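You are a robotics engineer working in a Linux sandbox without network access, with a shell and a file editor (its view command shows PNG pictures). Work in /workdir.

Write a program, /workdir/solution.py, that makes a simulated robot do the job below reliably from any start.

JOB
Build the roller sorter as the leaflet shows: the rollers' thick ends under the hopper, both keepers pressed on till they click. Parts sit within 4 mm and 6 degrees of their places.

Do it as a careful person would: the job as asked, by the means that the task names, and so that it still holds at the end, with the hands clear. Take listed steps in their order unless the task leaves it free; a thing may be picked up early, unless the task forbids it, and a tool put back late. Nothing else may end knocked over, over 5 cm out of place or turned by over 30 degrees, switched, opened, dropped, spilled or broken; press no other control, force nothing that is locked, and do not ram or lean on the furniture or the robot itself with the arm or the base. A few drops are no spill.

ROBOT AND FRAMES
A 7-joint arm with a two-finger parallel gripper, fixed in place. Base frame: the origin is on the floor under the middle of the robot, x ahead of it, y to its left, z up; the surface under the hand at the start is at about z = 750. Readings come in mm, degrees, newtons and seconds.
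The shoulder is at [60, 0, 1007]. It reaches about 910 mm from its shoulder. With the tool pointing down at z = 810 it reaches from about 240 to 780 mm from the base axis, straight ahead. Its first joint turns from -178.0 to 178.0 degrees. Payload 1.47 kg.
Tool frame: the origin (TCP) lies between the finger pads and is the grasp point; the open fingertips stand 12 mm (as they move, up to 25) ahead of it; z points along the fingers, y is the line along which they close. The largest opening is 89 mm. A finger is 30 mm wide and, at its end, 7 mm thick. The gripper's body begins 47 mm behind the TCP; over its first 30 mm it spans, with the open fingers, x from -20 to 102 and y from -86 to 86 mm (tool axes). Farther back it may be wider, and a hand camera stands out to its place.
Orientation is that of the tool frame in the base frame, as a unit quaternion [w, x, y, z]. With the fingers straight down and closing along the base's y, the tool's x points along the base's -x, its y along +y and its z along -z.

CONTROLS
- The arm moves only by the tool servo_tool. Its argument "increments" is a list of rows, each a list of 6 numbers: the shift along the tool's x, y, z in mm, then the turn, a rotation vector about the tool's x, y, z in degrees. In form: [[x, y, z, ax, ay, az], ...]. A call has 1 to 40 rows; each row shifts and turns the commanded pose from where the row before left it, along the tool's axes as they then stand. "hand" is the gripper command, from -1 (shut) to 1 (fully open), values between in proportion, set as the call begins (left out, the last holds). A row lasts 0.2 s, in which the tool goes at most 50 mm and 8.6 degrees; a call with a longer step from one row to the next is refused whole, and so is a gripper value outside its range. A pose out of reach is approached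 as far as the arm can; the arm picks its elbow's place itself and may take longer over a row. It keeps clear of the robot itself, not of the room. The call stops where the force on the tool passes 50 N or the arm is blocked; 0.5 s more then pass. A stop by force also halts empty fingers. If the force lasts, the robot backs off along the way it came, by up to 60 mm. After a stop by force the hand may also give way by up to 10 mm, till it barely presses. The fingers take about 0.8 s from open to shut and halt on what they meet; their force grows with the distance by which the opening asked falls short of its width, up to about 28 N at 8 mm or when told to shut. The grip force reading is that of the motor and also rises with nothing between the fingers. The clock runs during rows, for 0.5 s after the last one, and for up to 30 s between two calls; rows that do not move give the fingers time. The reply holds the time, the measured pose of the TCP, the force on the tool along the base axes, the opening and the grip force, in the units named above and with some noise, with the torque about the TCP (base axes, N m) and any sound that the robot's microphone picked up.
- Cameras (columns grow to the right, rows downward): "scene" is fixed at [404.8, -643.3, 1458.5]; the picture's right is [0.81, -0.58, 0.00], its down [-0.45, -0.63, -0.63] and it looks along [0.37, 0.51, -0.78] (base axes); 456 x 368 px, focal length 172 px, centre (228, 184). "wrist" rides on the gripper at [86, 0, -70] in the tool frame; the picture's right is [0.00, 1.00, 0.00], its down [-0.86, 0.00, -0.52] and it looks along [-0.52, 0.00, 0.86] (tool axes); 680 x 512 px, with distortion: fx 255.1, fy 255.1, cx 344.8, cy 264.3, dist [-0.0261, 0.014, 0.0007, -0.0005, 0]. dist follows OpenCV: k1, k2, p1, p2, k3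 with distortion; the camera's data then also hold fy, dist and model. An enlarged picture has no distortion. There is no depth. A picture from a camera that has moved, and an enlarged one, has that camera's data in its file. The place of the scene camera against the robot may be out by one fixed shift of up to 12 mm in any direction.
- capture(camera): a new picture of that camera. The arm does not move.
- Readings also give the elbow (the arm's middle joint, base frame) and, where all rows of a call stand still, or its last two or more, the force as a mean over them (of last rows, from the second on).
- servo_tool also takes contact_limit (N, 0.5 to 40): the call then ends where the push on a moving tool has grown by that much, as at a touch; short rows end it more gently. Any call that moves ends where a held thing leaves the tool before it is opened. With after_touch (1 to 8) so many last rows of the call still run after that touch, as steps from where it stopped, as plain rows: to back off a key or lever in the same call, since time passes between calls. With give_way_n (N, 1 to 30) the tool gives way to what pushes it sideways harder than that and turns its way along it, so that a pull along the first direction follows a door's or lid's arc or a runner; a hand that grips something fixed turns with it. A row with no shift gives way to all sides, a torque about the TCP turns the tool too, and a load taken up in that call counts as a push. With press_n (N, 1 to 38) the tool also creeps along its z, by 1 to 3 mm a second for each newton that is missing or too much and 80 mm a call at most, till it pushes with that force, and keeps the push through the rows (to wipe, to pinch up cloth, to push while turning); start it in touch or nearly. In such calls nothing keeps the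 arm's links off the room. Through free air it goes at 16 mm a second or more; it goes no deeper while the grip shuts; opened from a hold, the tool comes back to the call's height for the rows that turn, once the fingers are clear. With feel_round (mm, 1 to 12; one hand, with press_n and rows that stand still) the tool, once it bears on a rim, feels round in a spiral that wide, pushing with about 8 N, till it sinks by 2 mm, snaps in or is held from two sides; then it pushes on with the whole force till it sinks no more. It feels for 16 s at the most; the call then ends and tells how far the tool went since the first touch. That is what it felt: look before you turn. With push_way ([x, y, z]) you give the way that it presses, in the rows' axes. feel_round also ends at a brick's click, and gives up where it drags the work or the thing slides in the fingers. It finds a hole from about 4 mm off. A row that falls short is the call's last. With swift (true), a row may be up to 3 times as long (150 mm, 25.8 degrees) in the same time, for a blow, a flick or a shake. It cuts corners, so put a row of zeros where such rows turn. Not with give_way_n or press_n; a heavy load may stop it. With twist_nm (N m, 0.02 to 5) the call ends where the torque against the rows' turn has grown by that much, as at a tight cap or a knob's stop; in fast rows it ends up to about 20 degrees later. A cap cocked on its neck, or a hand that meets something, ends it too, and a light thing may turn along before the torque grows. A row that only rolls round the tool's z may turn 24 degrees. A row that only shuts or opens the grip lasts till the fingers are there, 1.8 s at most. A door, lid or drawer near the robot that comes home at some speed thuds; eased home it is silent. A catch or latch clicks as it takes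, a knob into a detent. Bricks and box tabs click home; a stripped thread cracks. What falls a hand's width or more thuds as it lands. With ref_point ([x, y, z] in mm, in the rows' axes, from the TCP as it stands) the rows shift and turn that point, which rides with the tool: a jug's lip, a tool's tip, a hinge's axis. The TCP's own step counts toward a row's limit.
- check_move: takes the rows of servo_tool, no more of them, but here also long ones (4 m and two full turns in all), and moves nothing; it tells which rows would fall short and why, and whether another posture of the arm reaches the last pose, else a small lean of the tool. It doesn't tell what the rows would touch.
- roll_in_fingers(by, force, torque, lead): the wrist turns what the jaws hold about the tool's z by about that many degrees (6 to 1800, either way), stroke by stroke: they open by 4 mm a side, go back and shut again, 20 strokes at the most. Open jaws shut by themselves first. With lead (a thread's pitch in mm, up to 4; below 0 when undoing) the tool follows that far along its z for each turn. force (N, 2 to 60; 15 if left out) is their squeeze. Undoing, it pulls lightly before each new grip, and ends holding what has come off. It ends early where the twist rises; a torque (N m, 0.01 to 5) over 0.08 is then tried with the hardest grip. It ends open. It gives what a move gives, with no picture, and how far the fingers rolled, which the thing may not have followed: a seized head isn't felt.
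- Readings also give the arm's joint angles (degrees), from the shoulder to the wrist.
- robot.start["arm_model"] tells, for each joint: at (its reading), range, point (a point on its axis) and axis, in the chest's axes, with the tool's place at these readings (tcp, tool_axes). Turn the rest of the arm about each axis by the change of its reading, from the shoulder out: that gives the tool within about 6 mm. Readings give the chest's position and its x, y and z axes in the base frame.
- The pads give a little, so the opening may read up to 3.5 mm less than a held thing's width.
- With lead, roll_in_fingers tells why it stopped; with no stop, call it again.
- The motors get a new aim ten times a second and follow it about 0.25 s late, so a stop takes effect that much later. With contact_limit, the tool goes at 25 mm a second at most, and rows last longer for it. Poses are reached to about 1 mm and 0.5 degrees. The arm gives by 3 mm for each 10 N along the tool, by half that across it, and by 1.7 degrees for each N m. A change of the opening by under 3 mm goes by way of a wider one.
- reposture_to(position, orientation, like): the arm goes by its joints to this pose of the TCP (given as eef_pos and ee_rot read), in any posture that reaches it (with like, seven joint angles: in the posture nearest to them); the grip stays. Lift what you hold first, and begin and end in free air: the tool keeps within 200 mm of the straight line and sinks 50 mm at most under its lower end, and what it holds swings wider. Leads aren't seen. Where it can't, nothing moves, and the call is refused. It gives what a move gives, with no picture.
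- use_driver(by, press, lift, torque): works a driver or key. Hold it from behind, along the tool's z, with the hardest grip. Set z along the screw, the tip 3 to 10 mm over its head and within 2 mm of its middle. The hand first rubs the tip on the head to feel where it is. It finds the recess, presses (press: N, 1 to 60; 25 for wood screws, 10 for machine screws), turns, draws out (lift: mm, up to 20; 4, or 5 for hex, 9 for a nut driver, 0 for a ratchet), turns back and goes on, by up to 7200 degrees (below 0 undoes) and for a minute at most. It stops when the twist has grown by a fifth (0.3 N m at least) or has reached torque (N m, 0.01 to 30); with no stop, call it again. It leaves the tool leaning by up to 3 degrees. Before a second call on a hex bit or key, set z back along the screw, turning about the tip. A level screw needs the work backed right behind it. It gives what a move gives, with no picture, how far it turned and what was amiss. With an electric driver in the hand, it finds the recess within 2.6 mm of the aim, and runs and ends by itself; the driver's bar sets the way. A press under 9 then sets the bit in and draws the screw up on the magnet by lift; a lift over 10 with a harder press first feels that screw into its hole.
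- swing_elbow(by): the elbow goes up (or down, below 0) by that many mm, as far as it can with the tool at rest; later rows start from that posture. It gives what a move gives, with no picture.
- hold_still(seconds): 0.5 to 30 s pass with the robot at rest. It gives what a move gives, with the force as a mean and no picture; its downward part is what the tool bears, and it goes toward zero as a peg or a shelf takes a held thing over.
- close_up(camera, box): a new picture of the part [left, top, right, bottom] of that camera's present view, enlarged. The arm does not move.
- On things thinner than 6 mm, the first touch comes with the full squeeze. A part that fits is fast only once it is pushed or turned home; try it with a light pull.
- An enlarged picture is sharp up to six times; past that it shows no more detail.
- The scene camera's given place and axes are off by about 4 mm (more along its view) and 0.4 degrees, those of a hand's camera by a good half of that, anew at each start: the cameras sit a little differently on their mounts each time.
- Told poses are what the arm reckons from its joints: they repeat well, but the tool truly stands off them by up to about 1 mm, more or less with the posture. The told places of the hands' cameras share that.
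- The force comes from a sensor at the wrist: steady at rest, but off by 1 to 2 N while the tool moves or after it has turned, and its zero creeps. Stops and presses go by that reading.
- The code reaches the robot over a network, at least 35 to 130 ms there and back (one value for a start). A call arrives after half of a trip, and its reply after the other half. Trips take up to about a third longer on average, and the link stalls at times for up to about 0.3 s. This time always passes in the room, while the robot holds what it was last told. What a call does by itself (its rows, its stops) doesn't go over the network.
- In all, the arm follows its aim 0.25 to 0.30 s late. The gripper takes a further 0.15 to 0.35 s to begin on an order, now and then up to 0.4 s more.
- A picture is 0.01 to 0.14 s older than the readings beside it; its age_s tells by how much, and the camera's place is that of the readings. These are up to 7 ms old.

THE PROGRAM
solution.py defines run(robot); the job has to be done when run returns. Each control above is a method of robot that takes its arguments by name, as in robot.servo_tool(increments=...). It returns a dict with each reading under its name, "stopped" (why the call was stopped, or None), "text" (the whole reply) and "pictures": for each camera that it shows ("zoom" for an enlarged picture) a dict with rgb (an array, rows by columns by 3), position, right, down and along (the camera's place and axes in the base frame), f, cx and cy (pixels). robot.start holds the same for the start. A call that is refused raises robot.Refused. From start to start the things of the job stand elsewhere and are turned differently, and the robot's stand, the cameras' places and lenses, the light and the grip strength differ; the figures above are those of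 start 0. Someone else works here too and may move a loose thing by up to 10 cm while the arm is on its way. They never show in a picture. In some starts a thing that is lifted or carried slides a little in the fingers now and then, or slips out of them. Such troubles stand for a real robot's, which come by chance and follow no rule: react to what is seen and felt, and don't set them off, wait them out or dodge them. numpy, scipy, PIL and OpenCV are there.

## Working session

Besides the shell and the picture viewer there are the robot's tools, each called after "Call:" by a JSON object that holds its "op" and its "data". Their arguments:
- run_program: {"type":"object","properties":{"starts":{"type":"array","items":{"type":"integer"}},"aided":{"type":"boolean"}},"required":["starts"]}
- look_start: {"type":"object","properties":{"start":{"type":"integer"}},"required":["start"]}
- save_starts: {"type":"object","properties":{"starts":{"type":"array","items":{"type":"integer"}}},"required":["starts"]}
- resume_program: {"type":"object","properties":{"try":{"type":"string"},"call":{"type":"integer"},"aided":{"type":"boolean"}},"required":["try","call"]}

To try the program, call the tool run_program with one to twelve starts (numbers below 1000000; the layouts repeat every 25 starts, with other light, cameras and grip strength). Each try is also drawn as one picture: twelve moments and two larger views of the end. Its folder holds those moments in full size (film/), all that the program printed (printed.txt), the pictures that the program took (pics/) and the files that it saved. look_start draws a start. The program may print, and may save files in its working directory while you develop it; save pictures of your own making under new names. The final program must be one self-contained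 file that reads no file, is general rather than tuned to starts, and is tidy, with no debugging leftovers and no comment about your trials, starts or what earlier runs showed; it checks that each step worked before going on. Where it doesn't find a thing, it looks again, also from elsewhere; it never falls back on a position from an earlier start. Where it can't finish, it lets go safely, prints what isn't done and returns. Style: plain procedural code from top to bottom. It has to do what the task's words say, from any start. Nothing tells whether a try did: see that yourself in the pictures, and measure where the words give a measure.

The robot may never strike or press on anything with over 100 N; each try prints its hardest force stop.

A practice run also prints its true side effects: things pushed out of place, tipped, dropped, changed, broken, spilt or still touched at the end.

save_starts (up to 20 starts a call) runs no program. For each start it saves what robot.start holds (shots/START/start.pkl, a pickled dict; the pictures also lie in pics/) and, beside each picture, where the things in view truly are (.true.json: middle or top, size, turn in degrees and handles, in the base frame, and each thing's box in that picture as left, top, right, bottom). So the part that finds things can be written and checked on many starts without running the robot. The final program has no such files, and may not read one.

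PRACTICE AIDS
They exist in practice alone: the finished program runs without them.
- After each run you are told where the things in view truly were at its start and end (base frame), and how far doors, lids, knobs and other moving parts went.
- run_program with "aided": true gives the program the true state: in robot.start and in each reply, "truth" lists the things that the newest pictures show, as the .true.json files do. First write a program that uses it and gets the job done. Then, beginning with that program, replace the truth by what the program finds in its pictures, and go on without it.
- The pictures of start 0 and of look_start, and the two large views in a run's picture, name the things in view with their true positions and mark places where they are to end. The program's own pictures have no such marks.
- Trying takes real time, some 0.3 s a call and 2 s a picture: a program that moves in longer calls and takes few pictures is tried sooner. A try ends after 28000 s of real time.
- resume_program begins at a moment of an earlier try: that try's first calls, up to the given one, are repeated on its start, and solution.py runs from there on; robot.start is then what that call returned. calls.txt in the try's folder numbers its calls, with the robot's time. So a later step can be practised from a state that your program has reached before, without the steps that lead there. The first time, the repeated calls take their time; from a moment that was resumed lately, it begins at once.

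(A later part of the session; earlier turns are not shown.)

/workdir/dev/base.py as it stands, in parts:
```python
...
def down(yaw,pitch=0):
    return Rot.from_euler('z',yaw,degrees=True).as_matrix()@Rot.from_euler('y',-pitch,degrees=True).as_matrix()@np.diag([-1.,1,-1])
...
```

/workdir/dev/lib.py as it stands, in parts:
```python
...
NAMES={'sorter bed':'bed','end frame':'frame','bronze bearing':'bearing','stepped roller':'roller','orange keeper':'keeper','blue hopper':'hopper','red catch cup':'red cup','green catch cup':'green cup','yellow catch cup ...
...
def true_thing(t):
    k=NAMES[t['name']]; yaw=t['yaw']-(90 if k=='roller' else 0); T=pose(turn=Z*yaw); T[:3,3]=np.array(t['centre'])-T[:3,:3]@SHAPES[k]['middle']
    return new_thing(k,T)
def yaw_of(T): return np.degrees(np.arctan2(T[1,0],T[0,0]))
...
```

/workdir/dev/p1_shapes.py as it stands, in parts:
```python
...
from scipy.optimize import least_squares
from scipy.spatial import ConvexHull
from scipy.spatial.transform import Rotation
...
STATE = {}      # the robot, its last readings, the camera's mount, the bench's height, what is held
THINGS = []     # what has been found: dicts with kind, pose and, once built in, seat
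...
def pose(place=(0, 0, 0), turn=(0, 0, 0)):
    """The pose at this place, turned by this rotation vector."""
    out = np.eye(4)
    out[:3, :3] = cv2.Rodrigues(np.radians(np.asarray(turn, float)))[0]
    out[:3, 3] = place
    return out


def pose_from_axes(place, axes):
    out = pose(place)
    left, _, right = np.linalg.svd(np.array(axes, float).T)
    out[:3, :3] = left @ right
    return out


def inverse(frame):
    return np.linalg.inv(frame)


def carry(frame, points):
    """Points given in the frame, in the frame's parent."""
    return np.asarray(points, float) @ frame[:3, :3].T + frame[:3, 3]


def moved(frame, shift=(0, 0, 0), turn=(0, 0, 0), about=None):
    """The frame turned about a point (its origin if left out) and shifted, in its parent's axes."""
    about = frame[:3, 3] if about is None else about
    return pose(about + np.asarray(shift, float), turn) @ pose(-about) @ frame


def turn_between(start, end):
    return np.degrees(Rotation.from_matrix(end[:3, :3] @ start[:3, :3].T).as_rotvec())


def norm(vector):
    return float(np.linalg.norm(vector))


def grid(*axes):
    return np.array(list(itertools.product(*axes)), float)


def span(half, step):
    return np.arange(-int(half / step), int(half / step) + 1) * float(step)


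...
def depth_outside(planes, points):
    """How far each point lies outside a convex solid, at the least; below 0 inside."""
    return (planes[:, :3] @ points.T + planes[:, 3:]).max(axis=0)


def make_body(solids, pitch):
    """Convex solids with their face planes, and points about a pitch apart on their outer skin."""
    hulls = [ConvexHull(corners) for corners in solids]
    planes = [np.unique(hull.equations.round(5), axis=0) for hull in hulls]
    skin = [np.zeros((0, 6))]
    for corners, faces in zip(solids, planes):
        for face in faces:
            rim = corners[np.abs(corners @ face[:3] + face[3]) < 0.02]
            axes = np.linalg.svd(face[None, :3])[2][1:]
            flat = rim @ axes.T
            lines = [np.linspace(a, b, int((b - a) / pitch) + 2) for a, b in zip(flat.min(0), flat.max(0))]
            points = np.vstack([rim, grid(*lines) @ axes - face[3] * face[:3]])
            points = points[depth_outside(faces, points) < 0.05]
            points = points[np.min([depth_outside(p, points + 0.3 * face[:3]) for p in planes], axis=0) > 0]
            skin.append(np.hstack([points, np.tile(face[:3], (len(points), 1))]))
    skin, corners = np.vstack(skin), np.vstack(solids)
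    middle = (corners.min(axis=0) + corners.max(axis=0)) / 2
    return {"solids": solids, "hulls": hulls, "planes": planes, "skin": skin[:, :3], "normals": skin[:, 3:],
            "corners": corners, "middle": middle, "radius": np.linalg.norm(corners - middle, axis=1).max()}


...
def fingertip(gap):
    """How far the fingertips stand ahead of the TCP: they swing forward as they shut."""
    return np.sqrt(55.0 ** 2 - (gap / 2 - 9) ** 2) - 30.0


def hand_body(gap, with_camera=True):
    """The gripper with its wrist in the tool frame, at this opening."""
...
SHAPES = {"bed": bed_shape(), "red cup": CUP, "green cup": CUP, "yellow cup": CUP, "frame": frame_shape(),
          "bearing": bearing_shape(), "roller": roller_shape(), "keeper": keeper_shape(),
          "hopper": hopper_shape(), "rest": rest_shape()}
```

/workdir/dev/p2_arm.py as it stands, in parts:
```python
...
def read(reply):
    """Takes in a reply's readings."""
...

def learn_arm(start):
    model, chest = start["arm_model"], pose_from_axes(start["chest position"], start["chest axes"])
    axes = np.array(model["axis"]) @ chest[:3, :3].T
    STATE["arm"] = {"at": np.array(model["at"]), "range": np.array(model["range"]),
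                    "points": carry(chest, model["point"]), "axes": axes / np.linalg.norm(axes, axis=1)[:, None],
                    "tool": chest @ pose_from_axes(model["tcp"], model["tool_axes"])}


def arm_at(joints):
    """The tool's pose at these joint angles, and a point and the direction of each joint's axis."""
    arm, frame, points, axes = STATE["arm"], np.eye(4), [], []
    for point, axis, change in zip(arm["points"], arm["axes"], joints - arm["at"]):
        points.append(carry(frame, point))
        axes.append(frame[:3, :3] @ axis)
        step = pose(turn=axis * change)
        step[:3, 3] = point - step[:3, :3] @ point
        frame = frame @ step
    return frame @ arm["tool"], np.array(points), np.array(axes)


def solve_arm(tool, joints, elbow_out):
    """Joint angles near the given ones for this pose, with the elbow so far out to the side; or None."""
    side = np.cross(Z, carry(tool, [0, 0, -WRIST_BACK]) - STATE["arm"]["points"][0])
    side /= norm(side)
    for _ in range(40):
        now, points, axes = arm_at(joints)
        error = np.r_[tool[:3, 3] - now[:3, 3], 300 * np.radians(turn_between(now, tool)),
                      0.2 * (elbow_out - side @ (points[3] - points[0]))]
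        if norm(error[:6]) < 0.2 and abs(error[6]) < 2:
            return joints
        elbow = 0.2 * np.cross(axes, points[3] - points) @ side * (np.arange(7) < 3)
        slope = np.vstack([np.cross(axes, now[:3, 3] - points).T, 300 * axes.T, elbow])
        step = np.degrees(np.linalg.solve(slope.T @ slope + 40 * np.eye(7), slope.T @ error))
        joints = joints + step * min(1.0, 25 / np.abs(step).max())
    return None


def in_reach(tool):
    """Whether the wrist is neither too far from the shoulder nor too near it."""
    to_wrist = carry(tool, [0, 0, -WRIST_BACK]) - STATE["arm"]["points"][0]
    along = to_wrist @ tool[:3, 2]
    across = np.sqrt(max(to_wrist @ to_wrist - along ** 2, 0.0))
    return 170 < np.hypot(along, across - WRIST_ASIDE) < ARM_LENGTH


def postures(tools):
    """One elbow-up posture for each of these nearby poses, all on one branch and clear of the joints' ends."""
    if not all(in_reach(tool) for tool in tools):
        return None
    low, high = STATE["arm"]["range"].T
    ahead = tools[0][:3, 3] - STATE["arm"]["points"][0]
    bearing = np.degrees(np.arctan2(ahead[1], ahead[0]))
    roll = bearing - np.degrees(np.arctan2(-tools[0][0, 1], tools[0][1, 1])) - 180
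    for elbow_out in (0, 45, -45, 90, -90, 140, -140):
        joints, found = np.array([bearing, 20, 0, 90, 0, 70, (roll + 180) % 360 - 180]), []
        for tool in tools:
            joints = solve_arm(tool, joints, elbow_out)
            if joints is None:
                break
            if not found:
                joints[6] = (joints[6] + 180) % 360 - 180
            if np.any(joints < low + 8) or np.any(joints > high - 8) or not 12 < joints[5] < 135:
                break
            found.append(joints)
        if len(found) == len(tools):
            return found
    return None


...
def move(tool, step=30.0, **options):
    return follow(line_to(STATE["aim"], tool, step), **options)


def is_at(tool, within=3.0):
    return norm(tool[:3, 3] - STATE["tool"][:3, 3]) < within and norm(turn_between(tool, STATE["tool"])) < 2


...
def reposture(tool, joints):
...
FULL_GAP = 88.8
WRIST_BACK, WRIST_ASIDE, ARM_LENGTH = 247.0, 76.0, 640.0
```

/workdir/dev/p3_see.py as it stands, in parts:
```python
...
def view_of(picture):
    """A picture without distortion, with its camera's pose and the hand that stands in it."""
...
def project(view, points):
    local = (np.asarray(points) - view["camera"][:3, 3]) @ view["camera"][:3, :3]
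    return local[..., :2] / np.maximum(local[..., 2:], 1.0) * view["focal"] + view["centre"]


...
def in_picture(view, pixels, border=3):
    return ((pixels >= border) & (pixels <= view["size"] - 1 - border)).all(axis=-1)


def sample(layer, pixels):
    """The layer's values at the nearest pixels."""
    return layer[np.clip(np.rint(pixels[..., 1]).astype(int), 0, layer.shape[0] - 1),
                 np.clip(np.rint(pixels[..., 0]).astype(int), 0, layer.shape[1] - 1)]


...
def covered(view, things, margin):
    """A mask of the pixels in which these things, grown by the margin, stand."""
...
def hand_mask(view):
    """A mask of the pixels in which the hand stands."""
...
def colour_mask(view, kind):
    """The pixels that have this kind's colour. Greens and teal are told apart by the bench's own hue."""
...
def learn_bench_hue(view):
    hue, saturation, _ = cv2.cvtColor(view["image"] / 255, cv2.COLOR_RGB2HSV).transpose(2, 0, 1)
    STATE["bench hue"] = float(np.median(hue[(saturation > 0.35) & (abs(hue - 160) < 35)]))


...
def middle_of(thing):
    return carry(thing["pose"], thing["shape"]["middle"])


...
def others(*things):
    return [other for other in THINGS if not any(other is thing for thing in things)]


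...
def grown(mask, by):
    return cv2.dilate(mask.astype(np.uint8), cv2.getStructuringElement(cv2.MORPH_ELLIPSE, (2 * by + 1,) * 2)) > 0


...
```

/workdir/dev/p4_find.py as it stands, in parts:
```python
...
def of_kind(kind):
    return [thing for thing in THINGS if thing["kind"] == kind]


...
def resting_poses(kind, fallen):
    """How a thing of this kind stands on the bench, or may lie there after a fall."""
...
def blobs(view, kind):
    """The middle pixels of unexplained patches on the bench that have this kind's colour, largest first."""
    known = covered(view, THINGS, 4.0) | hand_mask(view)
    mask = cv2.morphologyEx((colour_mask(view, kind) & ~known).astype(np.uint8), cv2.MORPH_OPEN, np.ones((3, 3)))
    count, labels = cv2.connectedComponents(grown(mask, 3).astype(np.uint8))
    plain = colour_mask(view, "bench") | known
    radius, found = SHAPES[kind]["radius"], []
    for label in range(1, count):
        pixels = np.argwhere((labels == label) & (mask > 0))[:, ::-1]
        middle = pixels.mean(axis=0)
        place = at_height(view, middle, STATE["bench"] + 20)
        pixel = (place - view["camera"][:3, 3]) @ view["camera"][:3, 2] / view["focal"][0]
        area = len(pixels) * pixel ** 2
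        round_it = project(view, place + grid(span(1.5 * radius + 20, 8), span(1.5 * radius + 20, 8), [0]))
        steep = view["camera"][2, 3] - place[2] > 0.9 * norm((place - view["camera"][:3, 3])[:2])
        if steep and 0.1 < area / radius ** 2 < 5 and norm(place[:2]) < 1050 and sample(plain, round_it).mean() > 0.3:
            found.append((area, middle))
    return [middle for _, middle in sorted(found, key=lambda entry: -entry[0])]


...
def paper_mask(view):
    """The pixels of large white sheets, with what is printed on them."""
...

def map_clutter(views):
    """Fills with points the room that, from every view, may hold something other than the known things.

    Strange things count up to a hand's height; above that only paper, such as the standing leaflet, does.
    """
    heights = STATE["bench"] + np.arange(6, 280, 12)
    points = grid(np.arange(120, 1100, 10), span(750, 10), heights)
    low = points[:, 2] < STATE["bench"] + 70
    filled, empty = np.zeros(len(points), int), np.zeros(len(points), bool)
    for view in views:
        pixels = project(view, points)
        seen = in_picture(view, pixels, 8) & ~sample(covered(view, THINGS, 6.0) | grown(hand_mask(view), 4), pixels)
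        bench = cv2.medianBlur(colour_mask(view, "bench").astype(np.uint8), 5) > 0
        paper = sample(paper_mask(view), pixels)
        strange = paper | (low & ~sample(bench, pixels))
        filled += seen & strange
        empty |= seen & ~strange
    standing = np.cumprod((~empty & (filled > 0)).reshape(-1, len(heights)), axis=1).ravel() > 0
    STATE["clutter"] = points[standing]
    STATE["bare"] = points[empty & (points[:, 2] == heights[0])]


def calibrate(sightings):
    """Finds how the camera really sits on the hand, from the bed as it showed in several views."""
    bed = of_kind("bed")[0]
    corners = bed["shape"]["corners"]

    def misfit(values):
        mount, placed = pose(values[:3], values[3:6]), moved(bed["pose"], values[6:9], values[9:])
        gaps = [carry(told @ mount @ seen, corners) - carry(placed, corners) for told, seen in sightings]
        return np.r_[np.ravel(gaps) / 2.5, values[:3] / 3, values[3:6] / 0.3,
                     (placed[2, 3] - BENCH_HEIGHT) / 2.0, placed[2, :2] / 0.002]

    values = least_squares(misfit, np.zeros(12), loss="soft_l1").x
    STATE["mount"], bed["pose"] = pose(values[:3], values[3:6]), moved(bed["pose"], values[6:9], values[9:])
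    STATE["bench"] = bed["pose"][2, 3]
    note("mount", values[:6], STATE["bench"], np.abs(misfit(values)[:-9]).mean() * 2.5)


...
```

View /tmp/m.png

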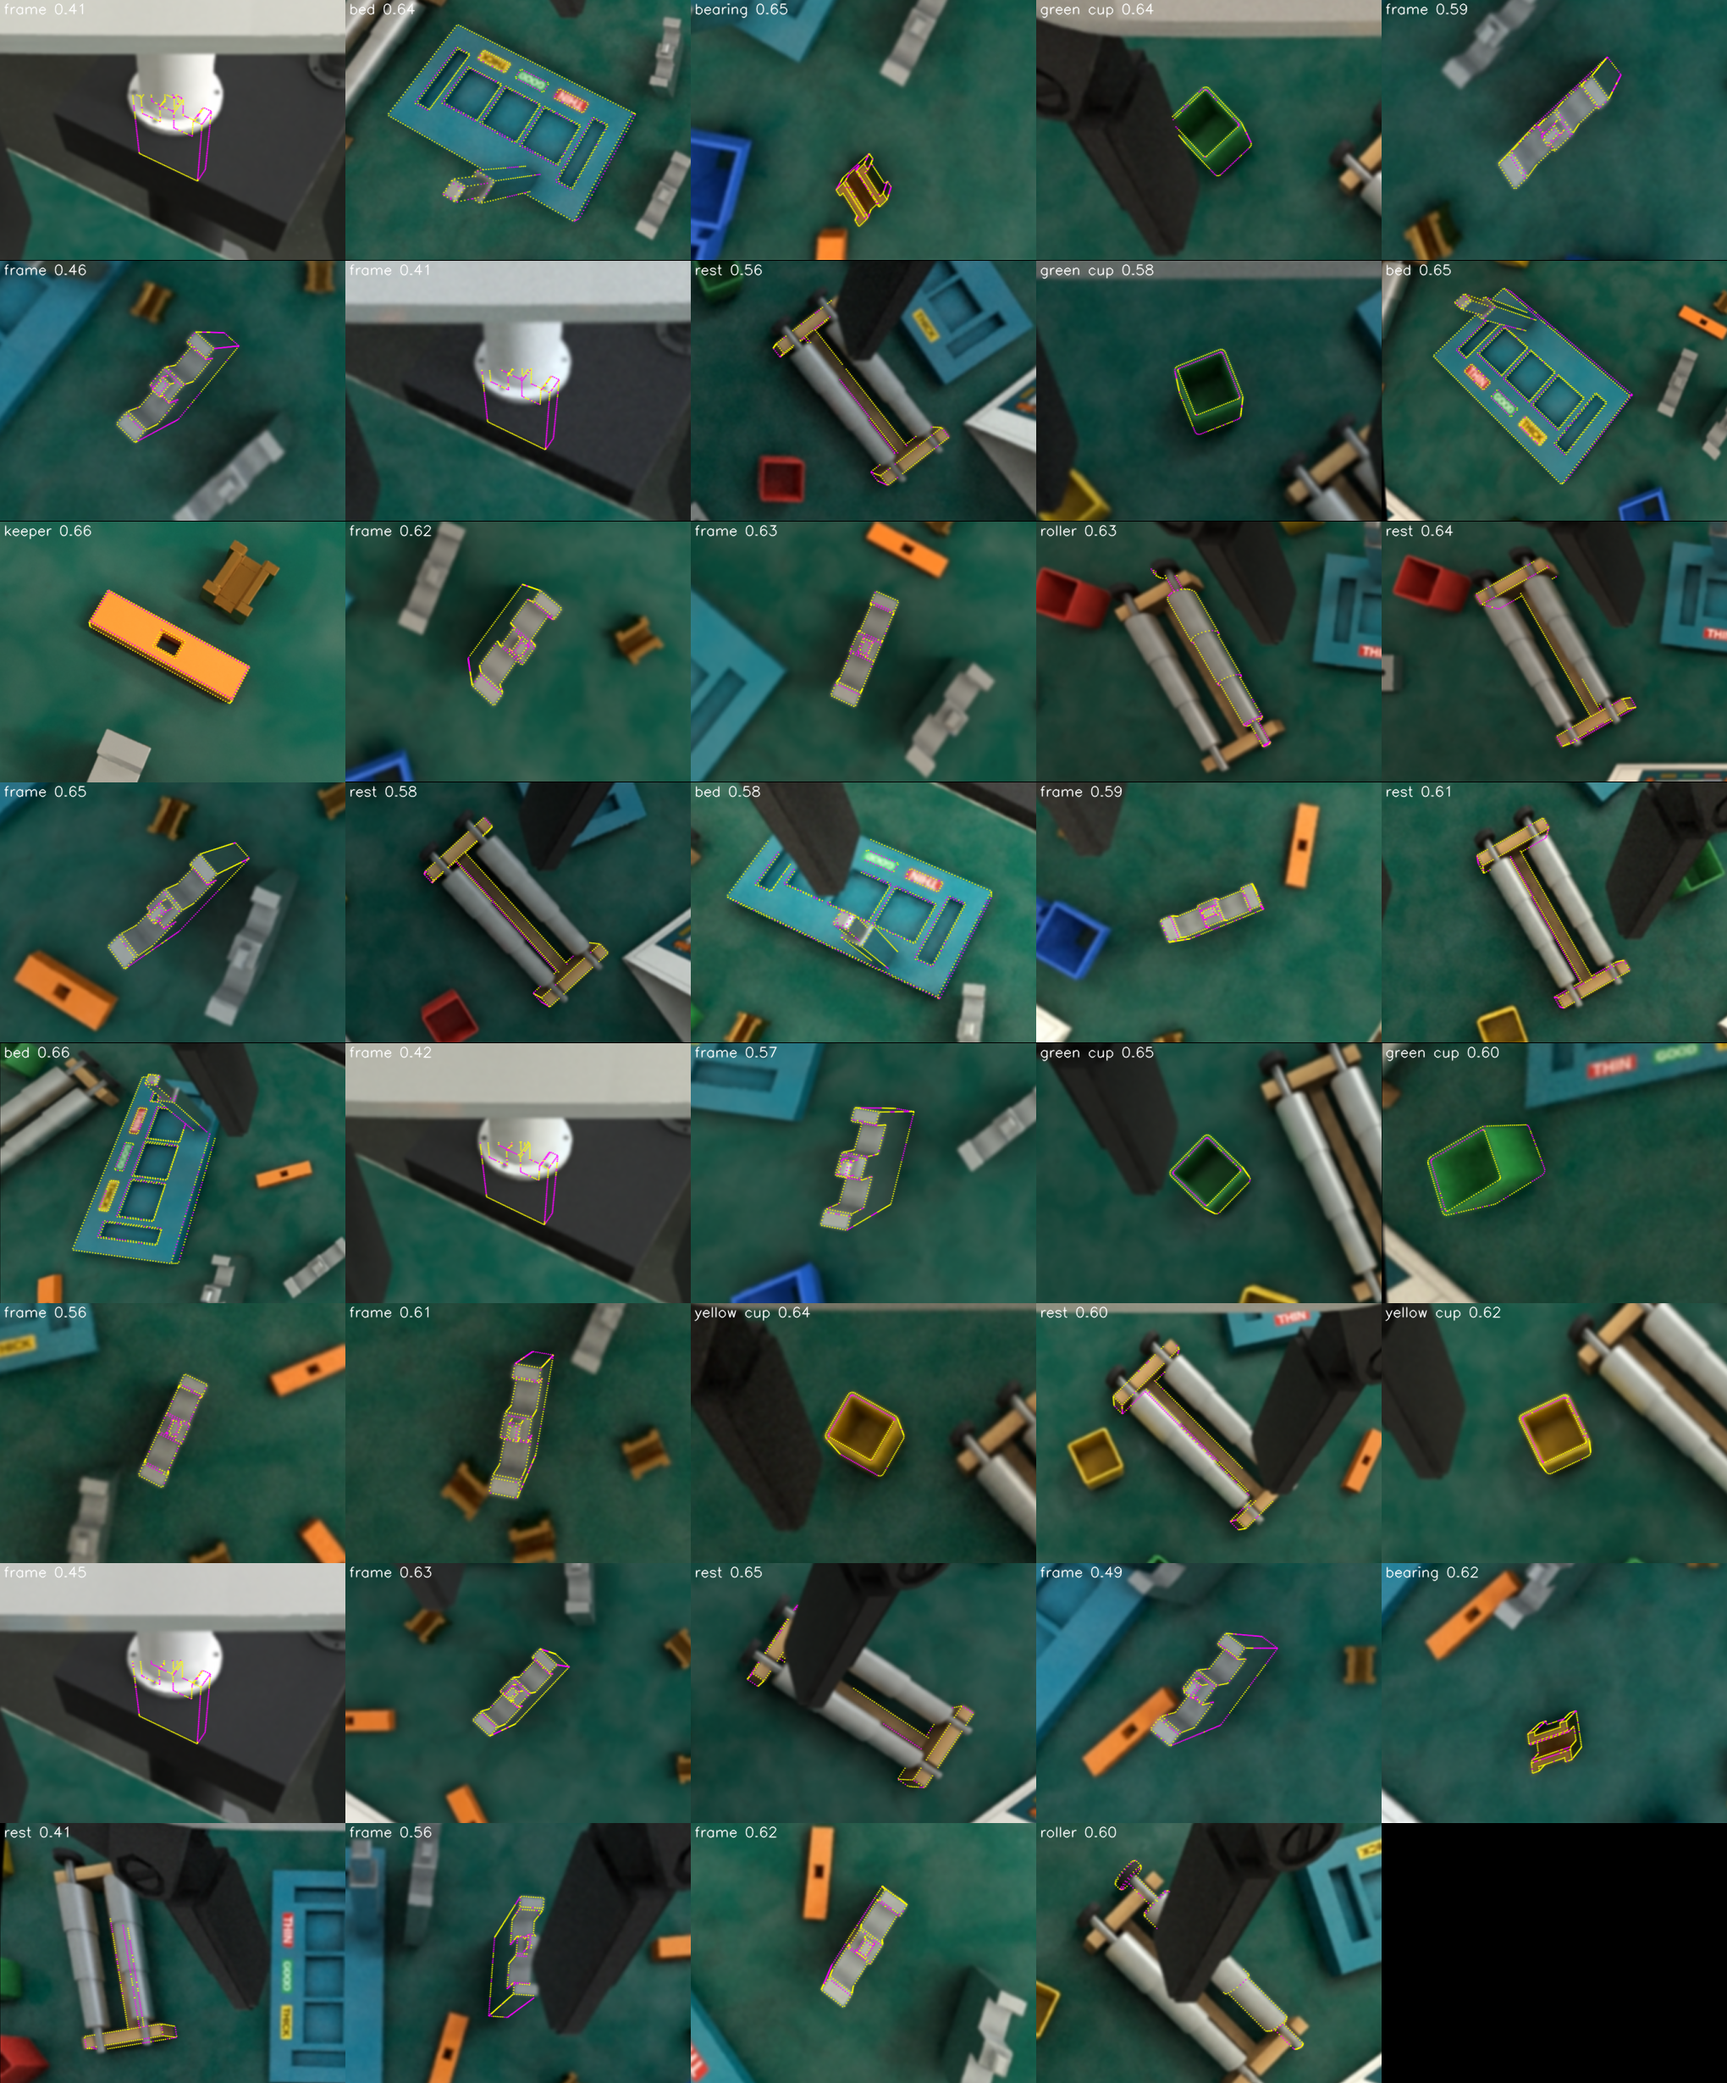

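```bash
cd /workdir; python3 - <<'E'
s=open('dev/p4_find.py').read()
a=s.index('def map_clutter'); b=s.index('def calibrate')
s=s[:a]+'''def carve(views, masks, height, lean):
    """Columns of points on the bench that fall in the masks from every view; and the feet that are seen bare."""
    levels = np.arange(6, height, 12)
    points = grid(np.arange(120, 1100, 10), span(750, 10), levels)
    points += np.outer(points[:, 2], lean * X) + STATE["bench"] * Z
    filled, empty = np.zeros(len(points), bool), np.zeros(len(points), bool)
    for view, mask in zip(views, masks):
        pixels = project(view, points)
        seen = in_picture(view, pixels, 8) & ~sample(covered(view, THINGS, 6.0) | grown(hand_mask(view), 4), pixels)
        filled |= seen & sample(mask, pixels)
        empty |= seen & ~sample(mask, pixels)
    standing = np.cumprod((filled & ~empty).reshape(-1, len(levels)), axis=1).ravel() > 0
    return points[standing], points[::len(levels)][empty[::len(levels)]]


def map_clutter(views):
    """Maps what else stands about: strange things up to a hand's height, and tall leaflets that lean away."""
    strange = [cv2.medianBlur(colour_mask(view, "bench").astype(np.uint8), 5) == 0 for view in views]
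    low, STATE["bare"] = carve(views, strange, 60, 0.0)
    STATE["clutter"] = np.vstack([low, carve(views, [paper_mask(view) for view in views], 280, 0.33)[0]])


'''+s[b:]
s=s.replace('''        if steep and 0.1 < area / radius ** 2 < 5 and norm(place[:2]) < 1050 and sample(plain, round_it).mean() > 0.3:
''','''        on_bench = 200 < norm(place[:2]) < 1050 and sample(plain, round_it).mean() > 0.3
        if steep and on_bench and 0.1 < area / radius ** 2 < 5:
''')
open('dev/p4_find.py','w').write(s)
E
cat > dev/p5_plan.py <<'E'


# ---------------------------------------------------------------- planning

PINCHES = {     # closing axis, width, the point between the pads, and a cost that ranks them
    "cup": [(X, 54, (0, 0, 30), 0), (Y, 52, (0, 0, 30), 0)],
    "frame": [(X, 20, (0, 0, 60), 0), (X, 20, (0, 0, 40), 1.5), (Y, 84, (0, 0, 66), 2), (Y, 84, (0, 0, 44), 2.5)],
    "bearing": [(X, 32, (0, 0, 11), 0), (Y, 28, (0, 0, 11), 0.5)],
    "roller": [(Y, 29, (-16, 0, 2), 0)],
    "keeper": [(Y, 84, (0, 0, 10), 0.3), (X, 20, (0, 0, 10), 0), (Z, 12, (0, 0, 6), 0)],
    "hopper": [(X, 26, (0, 56, 16), 0), (X, 54, (0, 0, 36), 1.5)]}


def grips_of(kind):
    """Ways to hold a part: the tool's pose in the part's frame, the width held and a cost."""
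    if kind not in GRIPS:
        GRIPS[kind], skin = [], SHAPES[kind]["skin"]
        for axis, width, point, cost in PINCHES[kind.split()[-1]]:
            face = skin[abs((skin - point) @ axis - width / 2) < 0.5]
            ahead, tip, found = -Z if axis[2] == 0 else X, fingertip(width), []
            for side, angle, aside, back in grid((1, -1), range(0, 360, 15), (0, 8, -8), (0, 2, 5, 9, 13)):
                straight = pose_from_axes(point, [np.cross(side * axis, ahead), side * axis, ahead])
                tool = straight @ pose(turn=angle * Y) @ pose([aside, 0, 8 - tip - back])
                x, _, z = carry(inverse(tool), face).T
                touched = ((abs(x) < 15) & (z < tip - 1.5) & (z > tip - 32)).sum()
                found.append((tool, touched, cost + 0.05 * abs(aside) + 0.05 * back))
            most = max(touched for _, touched, _ in found)
            GRIPS[kind] += [{"tool": tool, "width": width, "cost": cost + 1 - touched / most}
                            for tool, touched, cost in found if touched > 0.2 * most]
    return GRIPS[kind]


def skins(things):
    return np.vstack([np.zeros((0, 3))] + [carry(thing["pose"], thing["shape"]["skin"]) for thing in things])


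def clearance(body, frame, points, enough):
    """How far the body keeps from the points, up to what is enough."""
    local, least = carry(inverse(frame), points).T, enough
    for corners, planes in zip(body["solids"], body["planes"]):
        near = ((local > corners.min(axis=0)[:, None] - least) & (local < corners.max(axis=0)[:, None] + least)).all(axis=0)
        if near.any():
            least = min(least, depth_outside(planes, local[:, near].T).min())
    return least


def within(points, place, reach):
    return points[np.linalg.norm(points[:, :2] - place[:2], axis=1) < reach]


def raised(frame, by):
    return moved(frame, by * Z)


def lean_of(tool):
    return np.degrees(np.arccos(np.clip(-tool[2, 2], -1, 1)))


def opening(width, to_pick):
    """The opening with which the fingers come to a part of this width, or leave it."""
    return min(FULL_GAP, width + (12 if to_pick else 5))


def station(kind, frame, things, to_pick, hover):
    """A pose at which a part is picked up or set down, with what stands round it."""
    place = frame[:3, 3]
    return {"pose": frame, "to pick": to_pick, "hover": hover, "rated": {}, "postures": {},
            "own": carry(frame, SHAPES[kind]["skin"]), "things": within(skins(things), place, 330),
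            "clutter": within(STATE["clutter"], place, 330)}


def rate(stop, grip):
    """What it costs to use this grip at a station: the hand must fit there and the arm must reach."""
    if id(grip) not in stop["rated"]:
        stop["rated"][id(grip)] = np.inf
        tool = stop["pose"] @ grip["tool"]
        shut, spread = hand_body(grip["width"]), hand_body(opening(grip["width"], stop["to pick"]))
        if carry(tool, shut["corners"])[:, 2].min() < STATE["bench"] + 1.5 or not in_reach(raised(tool, stop["hover"])):
            return np.inf
        room = 8.0
        for height in (0, 10, 25, 45, stop["hover"]):
            if room < 0.3 or clearance(spread, raised(tool, height), stop["own"], 1.0) < 1.0:
                return np.inf
            room = clearance(spread, raised(tool, height), stop["things"], room)
        room = clearance(shut, tool, stop["things"], room)
        key = tuple(np.rint(np.r_[tool[:3, 3] / 25, 10 * tool[:3, 1], 10 * tool[:3, 2]]))
        if room >= 0.3 and key not in stop["postures"]:
            stop["postures"][key] = postures([raised(tool, stop["hover"]), tool])
        if room < 0.3 or stop["postures"][key] is None:
            return np.inf
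        joints = stop["postures"][key][0]
        crowded = 15 - min(clearance(spread, raised(tool, height), stop["clutter"], 15) for height in (0, stop["hover"]))
        stop["rated"][id(grip)] = 3 * (1 - room / 8) ** 2 + 0.25 * crowded + abs(joints[2]) / 40 + abs(joints[6]) / 400
    return stop["rated"][id(grip)]


def best_transfer(kind, source, targets, banned=()):
    """The cheapest grip that serves at the source and at one of the targets: (cost, grip, target), or None."""
    options = []
    for target in targets:
        for grip in grips_of(kind):
            axes = [stop["pose"][2, :3] @ grip["tool"][:3, :3] for stop in (source, target)]
            if all(abs(up[1]) < 0.35 and up[2] < -0.45 for up in axes) and id(grip) not in banned:
                leans = [np.degrees(np.arccos(min(1.0, -up[2]))) for up in axes]
                options.append((grip["cost"] + (leans[0] + 1.5 * leans[1]) / 30, grip, target))
    best = (np.inf, None, None)
    for cost, grip, target in sorted(options, key=lambda option: option[0]):
        if cost >= best[0]:
            break
        cost += rate(target, grip)
        if cost < best[0] and cost + rate(source, grip) < best[0]:
            best = (cost + rate(source, grip), grip, target)
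    return best if best[1] else None


def free_spots(thing, near):
    """Places on the bare bench, in easy reach and near a point, with room for the thing and the fingers."""
    bare = STATE["bare"]
    taken = cKDTree(np.vstack([skins(others(thing)), STATE["clutter"]])[:, :2])
    room = np.minimum(taken.query(bare[:, :2])[0] - thing["shape"]["radius"], 70)
    reach = np.linalg.norm(bare[:, :2] - STATE["arm"]["points"][0, :2], axis=1)
    cost = np.linalg.norm((bare - near)[:, :2], axis=1) - 6 * room + 3 * np.maximum(abs(reach - 480) - 90, 0)
    cost[(room < 12) | (reach > 660) | (reach < 260)] = np.inf
    spots = []
    while len(spots) < 3 and np.isfinite(cost.min()):
        spots.append(bare[cost.argmin()])
        cost[np.linalg.norm(bare - spots[-1], axis=1) < 90] = np.inf
    return spots


def plan(thing, seats, banned):
    """The next transfer on a part's way to one of the seat poses: (grip, pose, whether that is a seat), or None.

    Where no one grip serves both where it lies and at its seat, it is set down in between, up to three times.
    """
    kind, things = thing["kind"], others(thing)
    source = station(kind, thing["pose"], things, True, PICK_HOVER)
    goals = [station(kind, seat, things, False, SEATING[kind.split()[-1]] + 25) for seat in seats]
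    direct = best_transfer(kind, source, goals, banned)
    if direct and direct[0] < 7:
        return direct[1], direct[2]["pose"], True
    for spot in free_spots(thing, seats[0][:3, 3]):
        bearing = np.degrees(np.arctan2(spot[1], spot[0] - STATE["arm"]["points"][0, 0]))
        rests = resting_poses(kind, True)[-1:] if kind == "roller" else resting_poses(kind, thing["pose"][2, 2] < 0.8)
        stops = []
        for rest, turn in itertools.product(rests, range(0, 360, 45)):
            middle = carry(rest, thing["shape"]["middle"])
            stops.append(station(kind, moved(rest, (spot - middle) * [1, 1, 0], (bearing + turn) * Z, middle), things, True, 50))
        ahead, paid = goals, {id(goal): 0.0 for goal in goals}
        for _ in range(3):
            steps = [(stop, best_transfer(kind, stop, ahead)) for stop in stops if id(stop) not in paid]
            paid.update({id(stop): step[0] + paid[id(step[2])] for stop, step in steps if step})
            ahead = sorted((stop for stop, step in steps if step), key=lambda stop: paid[id(stop)])[:8]
            firsts = [step for step in (best_transfer(kind, source, [stop], banned) for stop in ahead) if step]
            if firsts:
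                cost, grip, stop = min(firsts, key=lambda step: step[0] + paid[id(step[2])])
                if direct and direct[0] < cost + paid[id(stop)] + 2:
                    return direct[1], direct[2]["pose"], True
                return grip, stop["pose"], False
    return (direct[1], direct[2]["pose"], True) if direct else None


def way_is_clear(start, end, points):
    """Whether hand and load keep clear of the points while the joints go straight from start to end."""
    held = STATE["held"]
    for share in np.linspace(0, 1, int(abs(end - start).max() / 3) + 3):
        tool = arm_at(start + share * (end - start))[0]
        bodies = [(hand_body(STATE["gap"]), tool)] + ([(held["shape"], tool @ STATE["in hand"])] if held else [])
        for body, frame in bodies:
            low = carry(frame, body["corners"])[:, 2].min() < STATE["bench"] + 20
            if low or clearance(body, frame, within(points, frame[:3, 3], 330), 18) < 18:
                return False
    return True


def posture_like(tool, joints):
    """The posture for this pose that keeps the elbow as it is at these joint angles."""
    there, points, _ = arm_at(joints)
    side = np.cross(Z, carry(there, [0, 0, -WRIST_BACK]) - points[0])
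    return solve_arm(tool, joints, side @ (points[3] - points[0]) / norm(side)) if in_reach(tool) else None


def travel(goal, then=None):
    """Goes to a pose through free air: straight up, across by the joints, straight down. Tells whether it got there.

    then: a pose to be reached from there without a change of posture.
    """
    found = postures([goal] + ([] if then is None else [then]))
    if found is None:
        return False
    points = np.vstack([skins(others(STATE["held"])), STATE["clutter"]])
    start, routes = STATE["aim"], []
    for height in STATE["bench"] + np.array([0, 110, 150, 190, 230, 280, 330]):
        ends = [raised(tool, max(0, height - tool[2, 3])) for tool in (start, goal)]
        joints = [posture_like(ends[0], STATE["joints"]), posture_like(ends[1], found[0])]
        if joints[0] is not None and joints[1] is not None:
            routes.append([(ends[0], joints[0]), (ends[1], joints[1])])
    middle = overlook(np.degrees(np.arctan2(*(start + goal)[1::-1, 3])), 430, 300, 0)
    routes += [[route[0], (middle, postures([middle])[0]), route[1]] for route in routes[::-1]]
    clear = (route for route in routes if all(way_is_clear(a[1], b[1], points) for a, b in zip(route, route[1:])))
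    route = next(clear, routes[len(routes) // 2] if routes else None)
    if route is None:
        return False
    note("travel", len(route), route[0][0][2, 3], route[-1][0][2, 3], route[-1][1])
    if not is_at(route[0][0]):
        move(route[0][0])
    for tool, joints in route[1:]:
        if still_held():
            reposture(tool, joints)
    if still_held() and is_at(route[-1][0], 8) and not is_at(goal, 1.5):
        move(goal)
    return is_at(goal, 8)


def overlook(bearing, reach, height, lean):
    """A tool pose at this bearing and reach from the shoulder and this height over the bench, leaning outward."""
    outward = pose(turn=bearing * Z) @ pose([reach, 0, STATE["bench"] + height], -lean * Y) @ pose(turn=180 * X)
    return moved(outward, STATE["arm"]["points"][0] * [1, 1, 0])


def still_held():
    """Whether the fingers are still stopped by what they took, if they took anything."""
    return STATE["held"] is None or STATE["gap"] > STATE["width"] - 6


GRIPS = {}
PICK_HOVER = 65.0
SEATING = {"cup": 12.0, "frame": 12.0, "bearing": 20.0, "roller": 12.0, "keeper": 11.0, "hopper": 31.0}
E
sed -i 's/^from scipy.spatial import ConvexHull/from scipy.spatial import ConvexHull, cKDTree/' dev/p1_shapes.py
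cat > /tmp/t3.py <<'E'
exec(open('/workdir/dev/lib.py').read())
def note(*a): pass
Z0=6
ORDER=[('red cup',(-63,0,8)),('green cup',(0,0,8)),('yellow cup',(63,0,8)),('frame',(-112,0,Z0)),('frame',(112,0,Z0))]+[('bearing',(x,y,Z0+62)) for x in (-112,112) for y in (20,-20)]+[('roller',(0,y,Z0+75)) for y in (20,-20)]+[('keeper',(x,0,Z0+82)) for x in (-112,112)]+[('hopper',(-68,0,103))]
for f in sorted(glob.glob('runs/00[56]_*/survey.pkl'))[int(sys.argv[1])::int(sys.argv[2])]:
    d=pickle.load(open(f,'rb')); STATE.update(mount=np.eye(4),gap=88.8,bench=750.,held=None); THINGS.clear(); W=[]; TR={}; learn_arm(d['start'])
    for v in d['views']:
        STATE['tool']=v['tool']; w=view_of(v['wide']); W.append(w)
        if v is d['views'][0]: learn_bench_hue(w)
        for t in v['truth']:
            if t['name'] in NAMES: TR[t['name'],tuple(t['centre'])]=true_thing(t)
    THINGS.extend(TR.values()); map_clutter(W); bed=of_kind('bed')[0]['pose']; out=[]; t0=time.time()
    for kind,p in ORDER:
        th=min([t for t in of_kind(kind) if 'seat' not in t],key=lambda t:norm(middle_of(t)-carry(bed,p)))
        seats=[bed@pose(p,a*Z) for a in ((0,) if kind in('roller','hopper') else (0,180))]; s=kind[:3]
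        for n in range(3):
            r=plan(th,seats,())
            if r is None: s+=' NONE r%d/%d'%(norm(middle_of(th)[:2]-[60,0]),norm(seats[0][:2,3]-[60,0])); break
            g,Q,fin=r; s+=' w%d l%d'%(g['width'],round(lean_of(th['pose']@g['tool'])))+('' if fin else ' >'); th['pose']=Q
            if fin: break
        th['pose']=seats[0]; th['seat']=1; out.append(s)
    print(f[9:17],bed[:2,3],round(yaw_of(bed)),round(time.time()-t0),'|'.join(out),flush=True)
E
export OMP_NUM_THREADS=1; (timeout 500 python3 -u /tmp/t3.py 1 2 > /tmp/o1 2>&1 &) ; time timeout 500 python3 -u /tmp/t3.py 0 2; sleep 5; cat /tmp/o1
```

```text
start26/ [553. -79.] 180 47 red w54 l45|gre w52 l0|yel w52 l0|fra w20 l0|fra w20 l0|bea w32 l0|bea w32 l0|bea w32 l0|bea w32 l30|rol w29 l0|rol w29 l15|kee w84 l0|kee w84 l0|hop w54 l15
start78/ [563.   2.] -86 101 red w54 l30|gre w52 l0|yel w52 l0|fra w20 l0|fra w20 l0|bea w32 l0|bea w32 l0|bea w28 l30 > w32 l0|bea w32 l0|rol w29 l0|rol w29 l0|kee w20 l15 > w84 l0|kee w84 l0|hop w54 l0
start129 [608. -54.] -2 299 red w54 l15|gre w52 l0|yel w52 l0|fra w20 l0|fra w20 l0|bea w32 l0|bea w32 l0|bea w32 l0|bea w32 l0|rol w29 l0|rol w29 l0|kee w84 l0|kee w84 l0|hop NONE r725/482
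start52/ [506. -90.] 23 106 red w52 l30|gre w52 l0|yel w52 l30|fra w20 l0|fra w20 l0|bea w32 l0|bea w32 l0|bea w32 l0|bea w28 l60 > w32 l0|rol w29 l0|rol w29 l0|kee w84 l0|kee w84 l0|hop w54 l0
start100 [499.  -9.] 132 125 red w52 l30|gre w52 l0|yel w52 l0|fra w20 l0|fra w20 l0|bea w32 l0|bea w32 l0|bea w32 l0|bea w32 l0|rol w29 l0|rol w29 l0|kee w84 l0|kee w20 l0|hop w54 l30
start155 [463.  25.] 66 78 red w54 l30|gre w52 l15|yel w52 l0|fra w20 l0|fra w20 l0|bea w32 l0|bea w32 l0|bea w32 l0|bea w28 l45 > w32 l0|rol w29 l0|rol w29 l0|kee w84 l0|kee w84 l0|hop w26 l0
start207 [489.  88.] -153 80 red w52 l45|gre w52 l0|yel w52 l0|fra w20 l0|fra w20 l0|bea w32 l0|bea w32 l0|bea w32 l0|bea w32 l15|rol w29 l0|rol w29 l0|kee w84 l45 > w84 l0|kee w20 l60|hop w26 l0
start259 [598. -77.] -1 23 red w54 l30|gre w52 l15|yel w52 l0|fra w20 l15|fra w20 l0|bea w32 l0|bea w32 l0|bea w32 l0|bea w32 l0|rol w29 l0|rol w29 l0|kee w84 l0|kee w84 l0|hop w54 l15
real	8m20.025s
user	8m13.512s
sys	0m0.504s
```

```bash
cd /workdir; pkill -f t3.py; python3 - <<'E'
s=open('dev/p1_shapes.py').read()
s=s.replace('''    return np.degrees(Rotation.from_matrix(end[:3, :3] @ start[:3, :3].T).as_rotvec())
''','''    return np.degrees(cv2.Rodrigues(end[:3, :3] @ start[:3, :3].T)[0][:, 0])
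''')
open('dev/p1_shapes.py','w').write(s)
s=open('dev/p2_arm.py').read()
a=s.index('def learn_arm'); b=s.index('def in_reach')
s=s[:a]+'''def learn_arm(start):
    """Keeps the arm's model in the base frame, with each joint's motion as a twist matrix."""
    model, chest = start["arm_model"], pose_from_axes(start["chest position"], start["chest axes"])
    points, axes = carry(chest, model["point"]), np.array(model["axis"]) @ chest[:3, :3].T
    axes /= np.linalg.norm(axes, axis=1)[:, None]
    twists = np.zeros((7, 4, 4))
    twists[:, :3, :3], twists[:, :3, 3] = np.cross(np.eye(3), axes[:, None]), np.cross(points, axes)
    STATE["arm"] = {"at": np.array(model["at"]), "range": np.array(model["range"]), "points": points, "axes": axes,
                    "twists": twists, "tool": chest @ pose_from_axes(model["tcp"], model["tool_axes"])}


def arm_at(joints):
    """The tool's pose at these joint angles, and a point and the direction of each joint's axis."""
    arm = STATE["arm"]
    change, twists = np.radians(joints - arm["at"])[:, None, None], arm["twists"]
    steps = np.eye(4) + np.sin(change) * twists + (1 - np.cos(change)) * twists @ twists
    frames = np.array(list(itertools.accumulate(steps, np.matmul)))
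    points, axes = (np.einsum("nij,nj->ni", frames[:, :3, :3], arm[name]) for name in ("points", "axes"))
    return frames[-1] @ arm["tool"], points + frames[:, :3, 3], axes


def side_of(tool):
    """The level direction across the plane in which the arm reaches for this pose."""
    x, y, _ = carry(tool, [0, 0, -WRIST_BACK]) - STATE["arm"]["points"][0]
    return np.array([-y, x, 0]) / np.hypot(x, y)


def solve_arm(tool, joints, elbow_out):
    """Joint angles near the given ones for this pose, with the elbow so far out to the side; or None."""
    side, errors = side_of(tool), [np.inf] * 3
    while len(errors) < 25:
        now, points, axes = arm_at(joints)
        error = np.concatenate([tool[:3, 3] - now[:3, 3], 300 * np.radians(turn_between(now, tool)),
                                [0.2 * (elbow_out - side @ (points[3] - points[0]))]])
        if norm(error[:6]) < 0.2 and abs(error[6]) < 2:
            return joints
        errors.append(norm(error))
        if errors[-1] > 0.9 * errors[-4]:
            break
        tool_shift, elbow_shift = np.cross(axes, np.array([now[:3, 3], points[3]])[:, None] - points)
        slope = np.vstack([tool_shift.T, 300 * axes.T, 0.2 * elbow_shift @ side * (np.arange(7) < 3)])
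        step = np.degrees(np.linalg.solve(slope.T @ slope + 40 * np.eye(7), slope.T @ error))
        joints = joints + step * min(1.0, 30 / np.abs(step).max())
    return None


'''+s[b:]
s=s.replace('''            if joints is None:
                break
            if not found:''','''            if joints is None:
                return None
            if not found:''')
open('dev/p2_arm.py','w').write(s)
s=open('dev/p5_plan.py').read()
s=s.replace('''    side = np.cross(Z, carry(there, [0, 0, -WRIST_BACK]) - points[0])
    return solve_arm(tool, joints, side @ (points[3] - points[0]) / norm(side)) if in_reach(tool) else None
''','''    return solve_arm(tool, joints, side_of(there) @ (points[3] - points[0])) if in_reach(tool) else None
''')
open('dev/p5_plan.py','w').write(s)
E
export OMP_NUM_THREADS=1; timeout 400 python3 -u -m cProfile -o /tmp/prof /tmp/t3.py 2 20; python3 -c "
import pstats; pstats.Stats('/tmp/prof').sort_stats('cumtime').print_stats(14)" | tail -16 | cut -c1-150
```

```text
start78/ [563.   2.] -86 102 red w54 l30|gre w52 l0|yel w52 l0|fra w20 l0|fra w20 l0|bea w32 l0|bea w32 l0|bea w28 l30 > w32 l0|bea w32 l0|rol w29 l0|rol w29 l0|kee w20 l15 > w84 l0|kee w84 l0|hop w54 l0
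    515/1    0.013    0.000  105.525  105.525 {built-in method builtins.exec}
        1    0.004    0.004  105.525  105.525 /tmp/t3.py:1(<module>)
       16    0.003    0.000  101.977    6.374 /workdir/dev/p5_plan.py:131(plan)
       48    0.866    0.018  101.695    2.119 /workdir/dev/p5_plan.py:97(best_transfer)
    10443    0.559    0.000   97.893    0.009 /workdir/dev/p5_plan.py:72(rate)
    38313   36.966    0.001   89.660    0.002 /workdir/dev/p5_plan.py:37(clearance)
       18    0.001    0.000   49.411    2.745 /workdir/dev/p5_plan.py:154(<genexpr>)
  1295669   43.727    0.000   43.727    0.000 {method 'reduce' of 'numpy.ufunc' objects}
   306514    0.288    0.000   41.570    0.000 {method 'all' of 'numpy.ndarray' objects}
    70772    6.297    0.000    6.334    0.000 /workdir/dev/p1_shapes.py:41(carry)
116900/116879    0.060    0.000    3.744    0.000 {built-in method builtins.min}
     7377    0.019    0.000    3.683    0.000 /workdir/dev/p5_plan.py:92(<genexpr>)
      929    0.079    0.000    3.646    0.004 /workdir/dev/p2_arm.py:68(postures)
```

```bash
cd /workdir; python3 - <<'E'
s=open('dev/p5_plan.py').read()
a=s.index('def clearance'); b=s.index('def within')
s=s[:a]+'''def clearance(body, frame, points, enough):
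    """How far the body keeps from the points, up to what is enough."""
    local, least = frame[:3, :3].T @ points.T - (frame[:3, 3] @ frame[:3, :3])[:, None], enough
    local = in_box(local, body["boxes"][:, 0].min(axis=0) - least, body["boxes"][:, 1].max(axis=0) + least)
    for (low, high), planes in zip(body["boxes"], body["planes"]) if local.size else []:
        least = depth_outside(planes, in_box(local, low - least, high + least).T).min(initial=least)
    return least


def in_box(columns, low, high):
    x, y, z = columns
    return columns[:, (z < high[2]) & (z > low[2]) & (x < high[0]) & (x > low[0]) & (y < high[1]) & (y > low[1])]


'''+s[b:]
s=s.replace("for height in (0, 10, 25, 45, stop[\"hover\"]):","for height in (0, 30):")
s=s.replace('''        crowded = 15 - min(clearance(spread, raised(tool, height), stop["clutter"], 15) for height in (0, stop["hover"]))
''','''        crowded = 15 - clearance(spread, tool, stop["clutter"], 15)
''')
s=s.replace('''"things": within(skins(things), place, 330),
            "clutter": within(STATE["clutter"], place, 330)}''','''"things": within(skins(things), place, 260),
            "clutter": within(STATE["clutter"], place, 260)}''')
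open('dev/p5_plan.py','w').write(s)
s=open('dev/p1_shapes.py').read()
s=s.replace('''    skin, corners = np.vstack(skin), np.vstack(solids)
''','''    skin, corners = np.vstack(skin), np.vstack(solids)
    skin = skin[np.unique(np.rint(np.c_[skin[:, :3] / (0.8 * pitch), 0.7 * skin[:, 3:]]), axis=0, return_index=True)[1]]
''')
s=s.replace('''            "corners": corners, "middle": middle,''','''            "boxes": np.array([[solid.min(axis=0), solid.max(axis=0)] for solid in solids]),
            "corners": corners, "middle": middle,''')
open('dev/p1_shapes.py','w').write(s)
E
export OMP_NUM_THREADS=1; python3 -c "
exec(open('dev/lib.py').read()); print({k:(len(s['skin']),len(s['edges'])) for k,s in SHAPES.items()}, {k:len(grips_of(k)) for k in SHAPES if k not in('bed','rest')})"
(timeout 500 python3 -u /tmp/t3.py 1 2 > /tmp/o1 2>&1 &) ; time timeout 500 python3 -u /tmp/t3.py 0 2; sleep 5; cat /tmp/o1
```

```text
{'bed': (2226, 1264), 'red cup': (1154, 966), 'green cup': (1154, 966), 'yellow cup': (1154, 966), 'frame': (1828, 582), 'bearing': (1118, 508), 'roller': (960, 2496), 'keeper': (920, 506), 'hopper': (1441, 782), 'rest': (1320, 658)} {'red cup': 1436, 'green cup': 1436, 'yellow cup': 1436, 'frame': 2840, 'bearing': 1370, 'roller': 568, 'keeper': 1924, 'hopper': 1376}
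start26/ [553. -79.] 180 6 red w54 l45|gre w52 l0|yel w52 l0|fra w20 l0|fra w20 l0|bea w32 l0|bea w32 l0|bea w32 l0|bea w32 l30|rol w29 l0|rol w29 l0|kee w84 l0|kee w84 l0|hop w54 l15
start78/ [563.   2.] -86 8 red w54 l30|gre w52 l0|yel w52 l0|fra w20 l0|fra w20 l0|bea w32 l0|bea w32 l0|bea w28 l30 > w32 l0|bea w32 l0|rol w29 l0|rol w29 l0|kee w20 l15 > w84 l0|kee w84 l0|hop w54 l0
start129 [608. -54.] -2 17 red w54 l15|gre w52 l0|yel w52 l0|fra w20 l0|fra w20 l0|bea w32 l0|bea w32 l0|bea w32 l0|bea w32 l0|rol w29 l0|rol w29 l0|kee w84 l0|kee w84 l0|hop NONE r725/482
start181 [611.  29.] 83 9 red w54 l0|gre w52 l0|yel w52 l0|fra w20 l0|fra w20 l0|bea w28 l30 > w32 l0|bea w32 l0|bea w32 l0|bea w32 l30|rol w29 l0|rol w29 l0|kee w84 l0|kee w84 l45|hop w54 l0
start233 [525. -90.] -14 4 red w54 l30|gre w52 l0|yel w52 l0|fra w20 l0|fra w20 l0|bea w32 l0|bea w32 l0|bea w32 l0|bea w32 l0|rol w29 l0|rol w29 l0|kee w84 l0|kee w20 l60|hop w26 l15
start285 [395.  10.] -85 9 red w54 l45 > w54 l0|gre w52 l0|yel w52 l30|fra w20 l0|fra w20 l0|bea w32 l0|bea w32 l0|bea w32 l0|bea w28 l30 > w32 l0|rol w29 l0|rol w29 l0|kee w84 l0|kee w84 l0|hop w26 l0
start337 [563.   4.] 1 1 red w54 l0|gre w52 l0|yel w52 l0|fra w20 l0|fra w20 l0|bea w32 l0|bea w32 l0|bea w32 l0|bea w32 l0|rol w29 l0|rol w29 l0|kee w84 l0|kee w84 l0|hop w54 l15
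start52/ [506. -90.] 23 9 red w52 l30|gre w52 l0|yel w52 l30|fra w20 l0|fra w20 l0|bea w32 l0|bea w32 l0|bea w32 l0|bea w28 l60 > w32 l0|rol w29 l0|rol w29 l0|kee w84 l0|kee w84 l0|hop w54 l0
start100 [499.  -9.] 132 6 red w52 l30|gre w52 l0|yel w52 l0|fra w20 l0|fra w20 l0|bea w32 l0|bea w32 l0|bea w32 l0|bea w32 l0|rol w29 l0|rol w29 l0|kee w84 l0|kee w20 l0|hop w54 l30
start155 [463.  25.] 66 6 red w54 l30|gre w52 l15|yel w52 l0|fra w20 l0|fra w20 l0|bea w32 l0|bea w32 l0|bea w32 l0|bea w28 l45 > w32 l0|rol w29 l0|rol w29 l0|kee w84 l0|kee w84 l0|hop w26 l0
start207 [489.  88.] -153 7 red w52 l30|gre w52 l0|yel w52 l0|fra w20 l0|fra w20 l0|bea w32 l0|bea w32 l0|bea w32 l0|bea w32 l15|rol w29 l0|rol w29 l0|kee w84 l45 > w84 l0|kee w20 l60|hop w26 l0
start259 [598. -77.] -1 2 red w54 l30|gre w52 l15|yel w52 l0|fra w20 l15|fra w20 l0|bea w32 l0|bea w32 l0|bea w32 l0|bea w32 l0|rol w29 l0|rol w29 l0|kee w84 l0|kee w84 l0|hop w54 l15
start311 [709. 108.] -108 8 red w54 l0|gre w52 l0|yel w52 l0|fra w20 l15|fra w20 l0|bea w32 l15|bea w32 l0|bea w32 l0|bea w32 l0|rol w29 l0|rol w29 l0|kee w84 l15|kee w84 l45|hop w26 l30 > w26 l15
real	1m2.328s
user	1m1.370s
sys	0m0.668s
```

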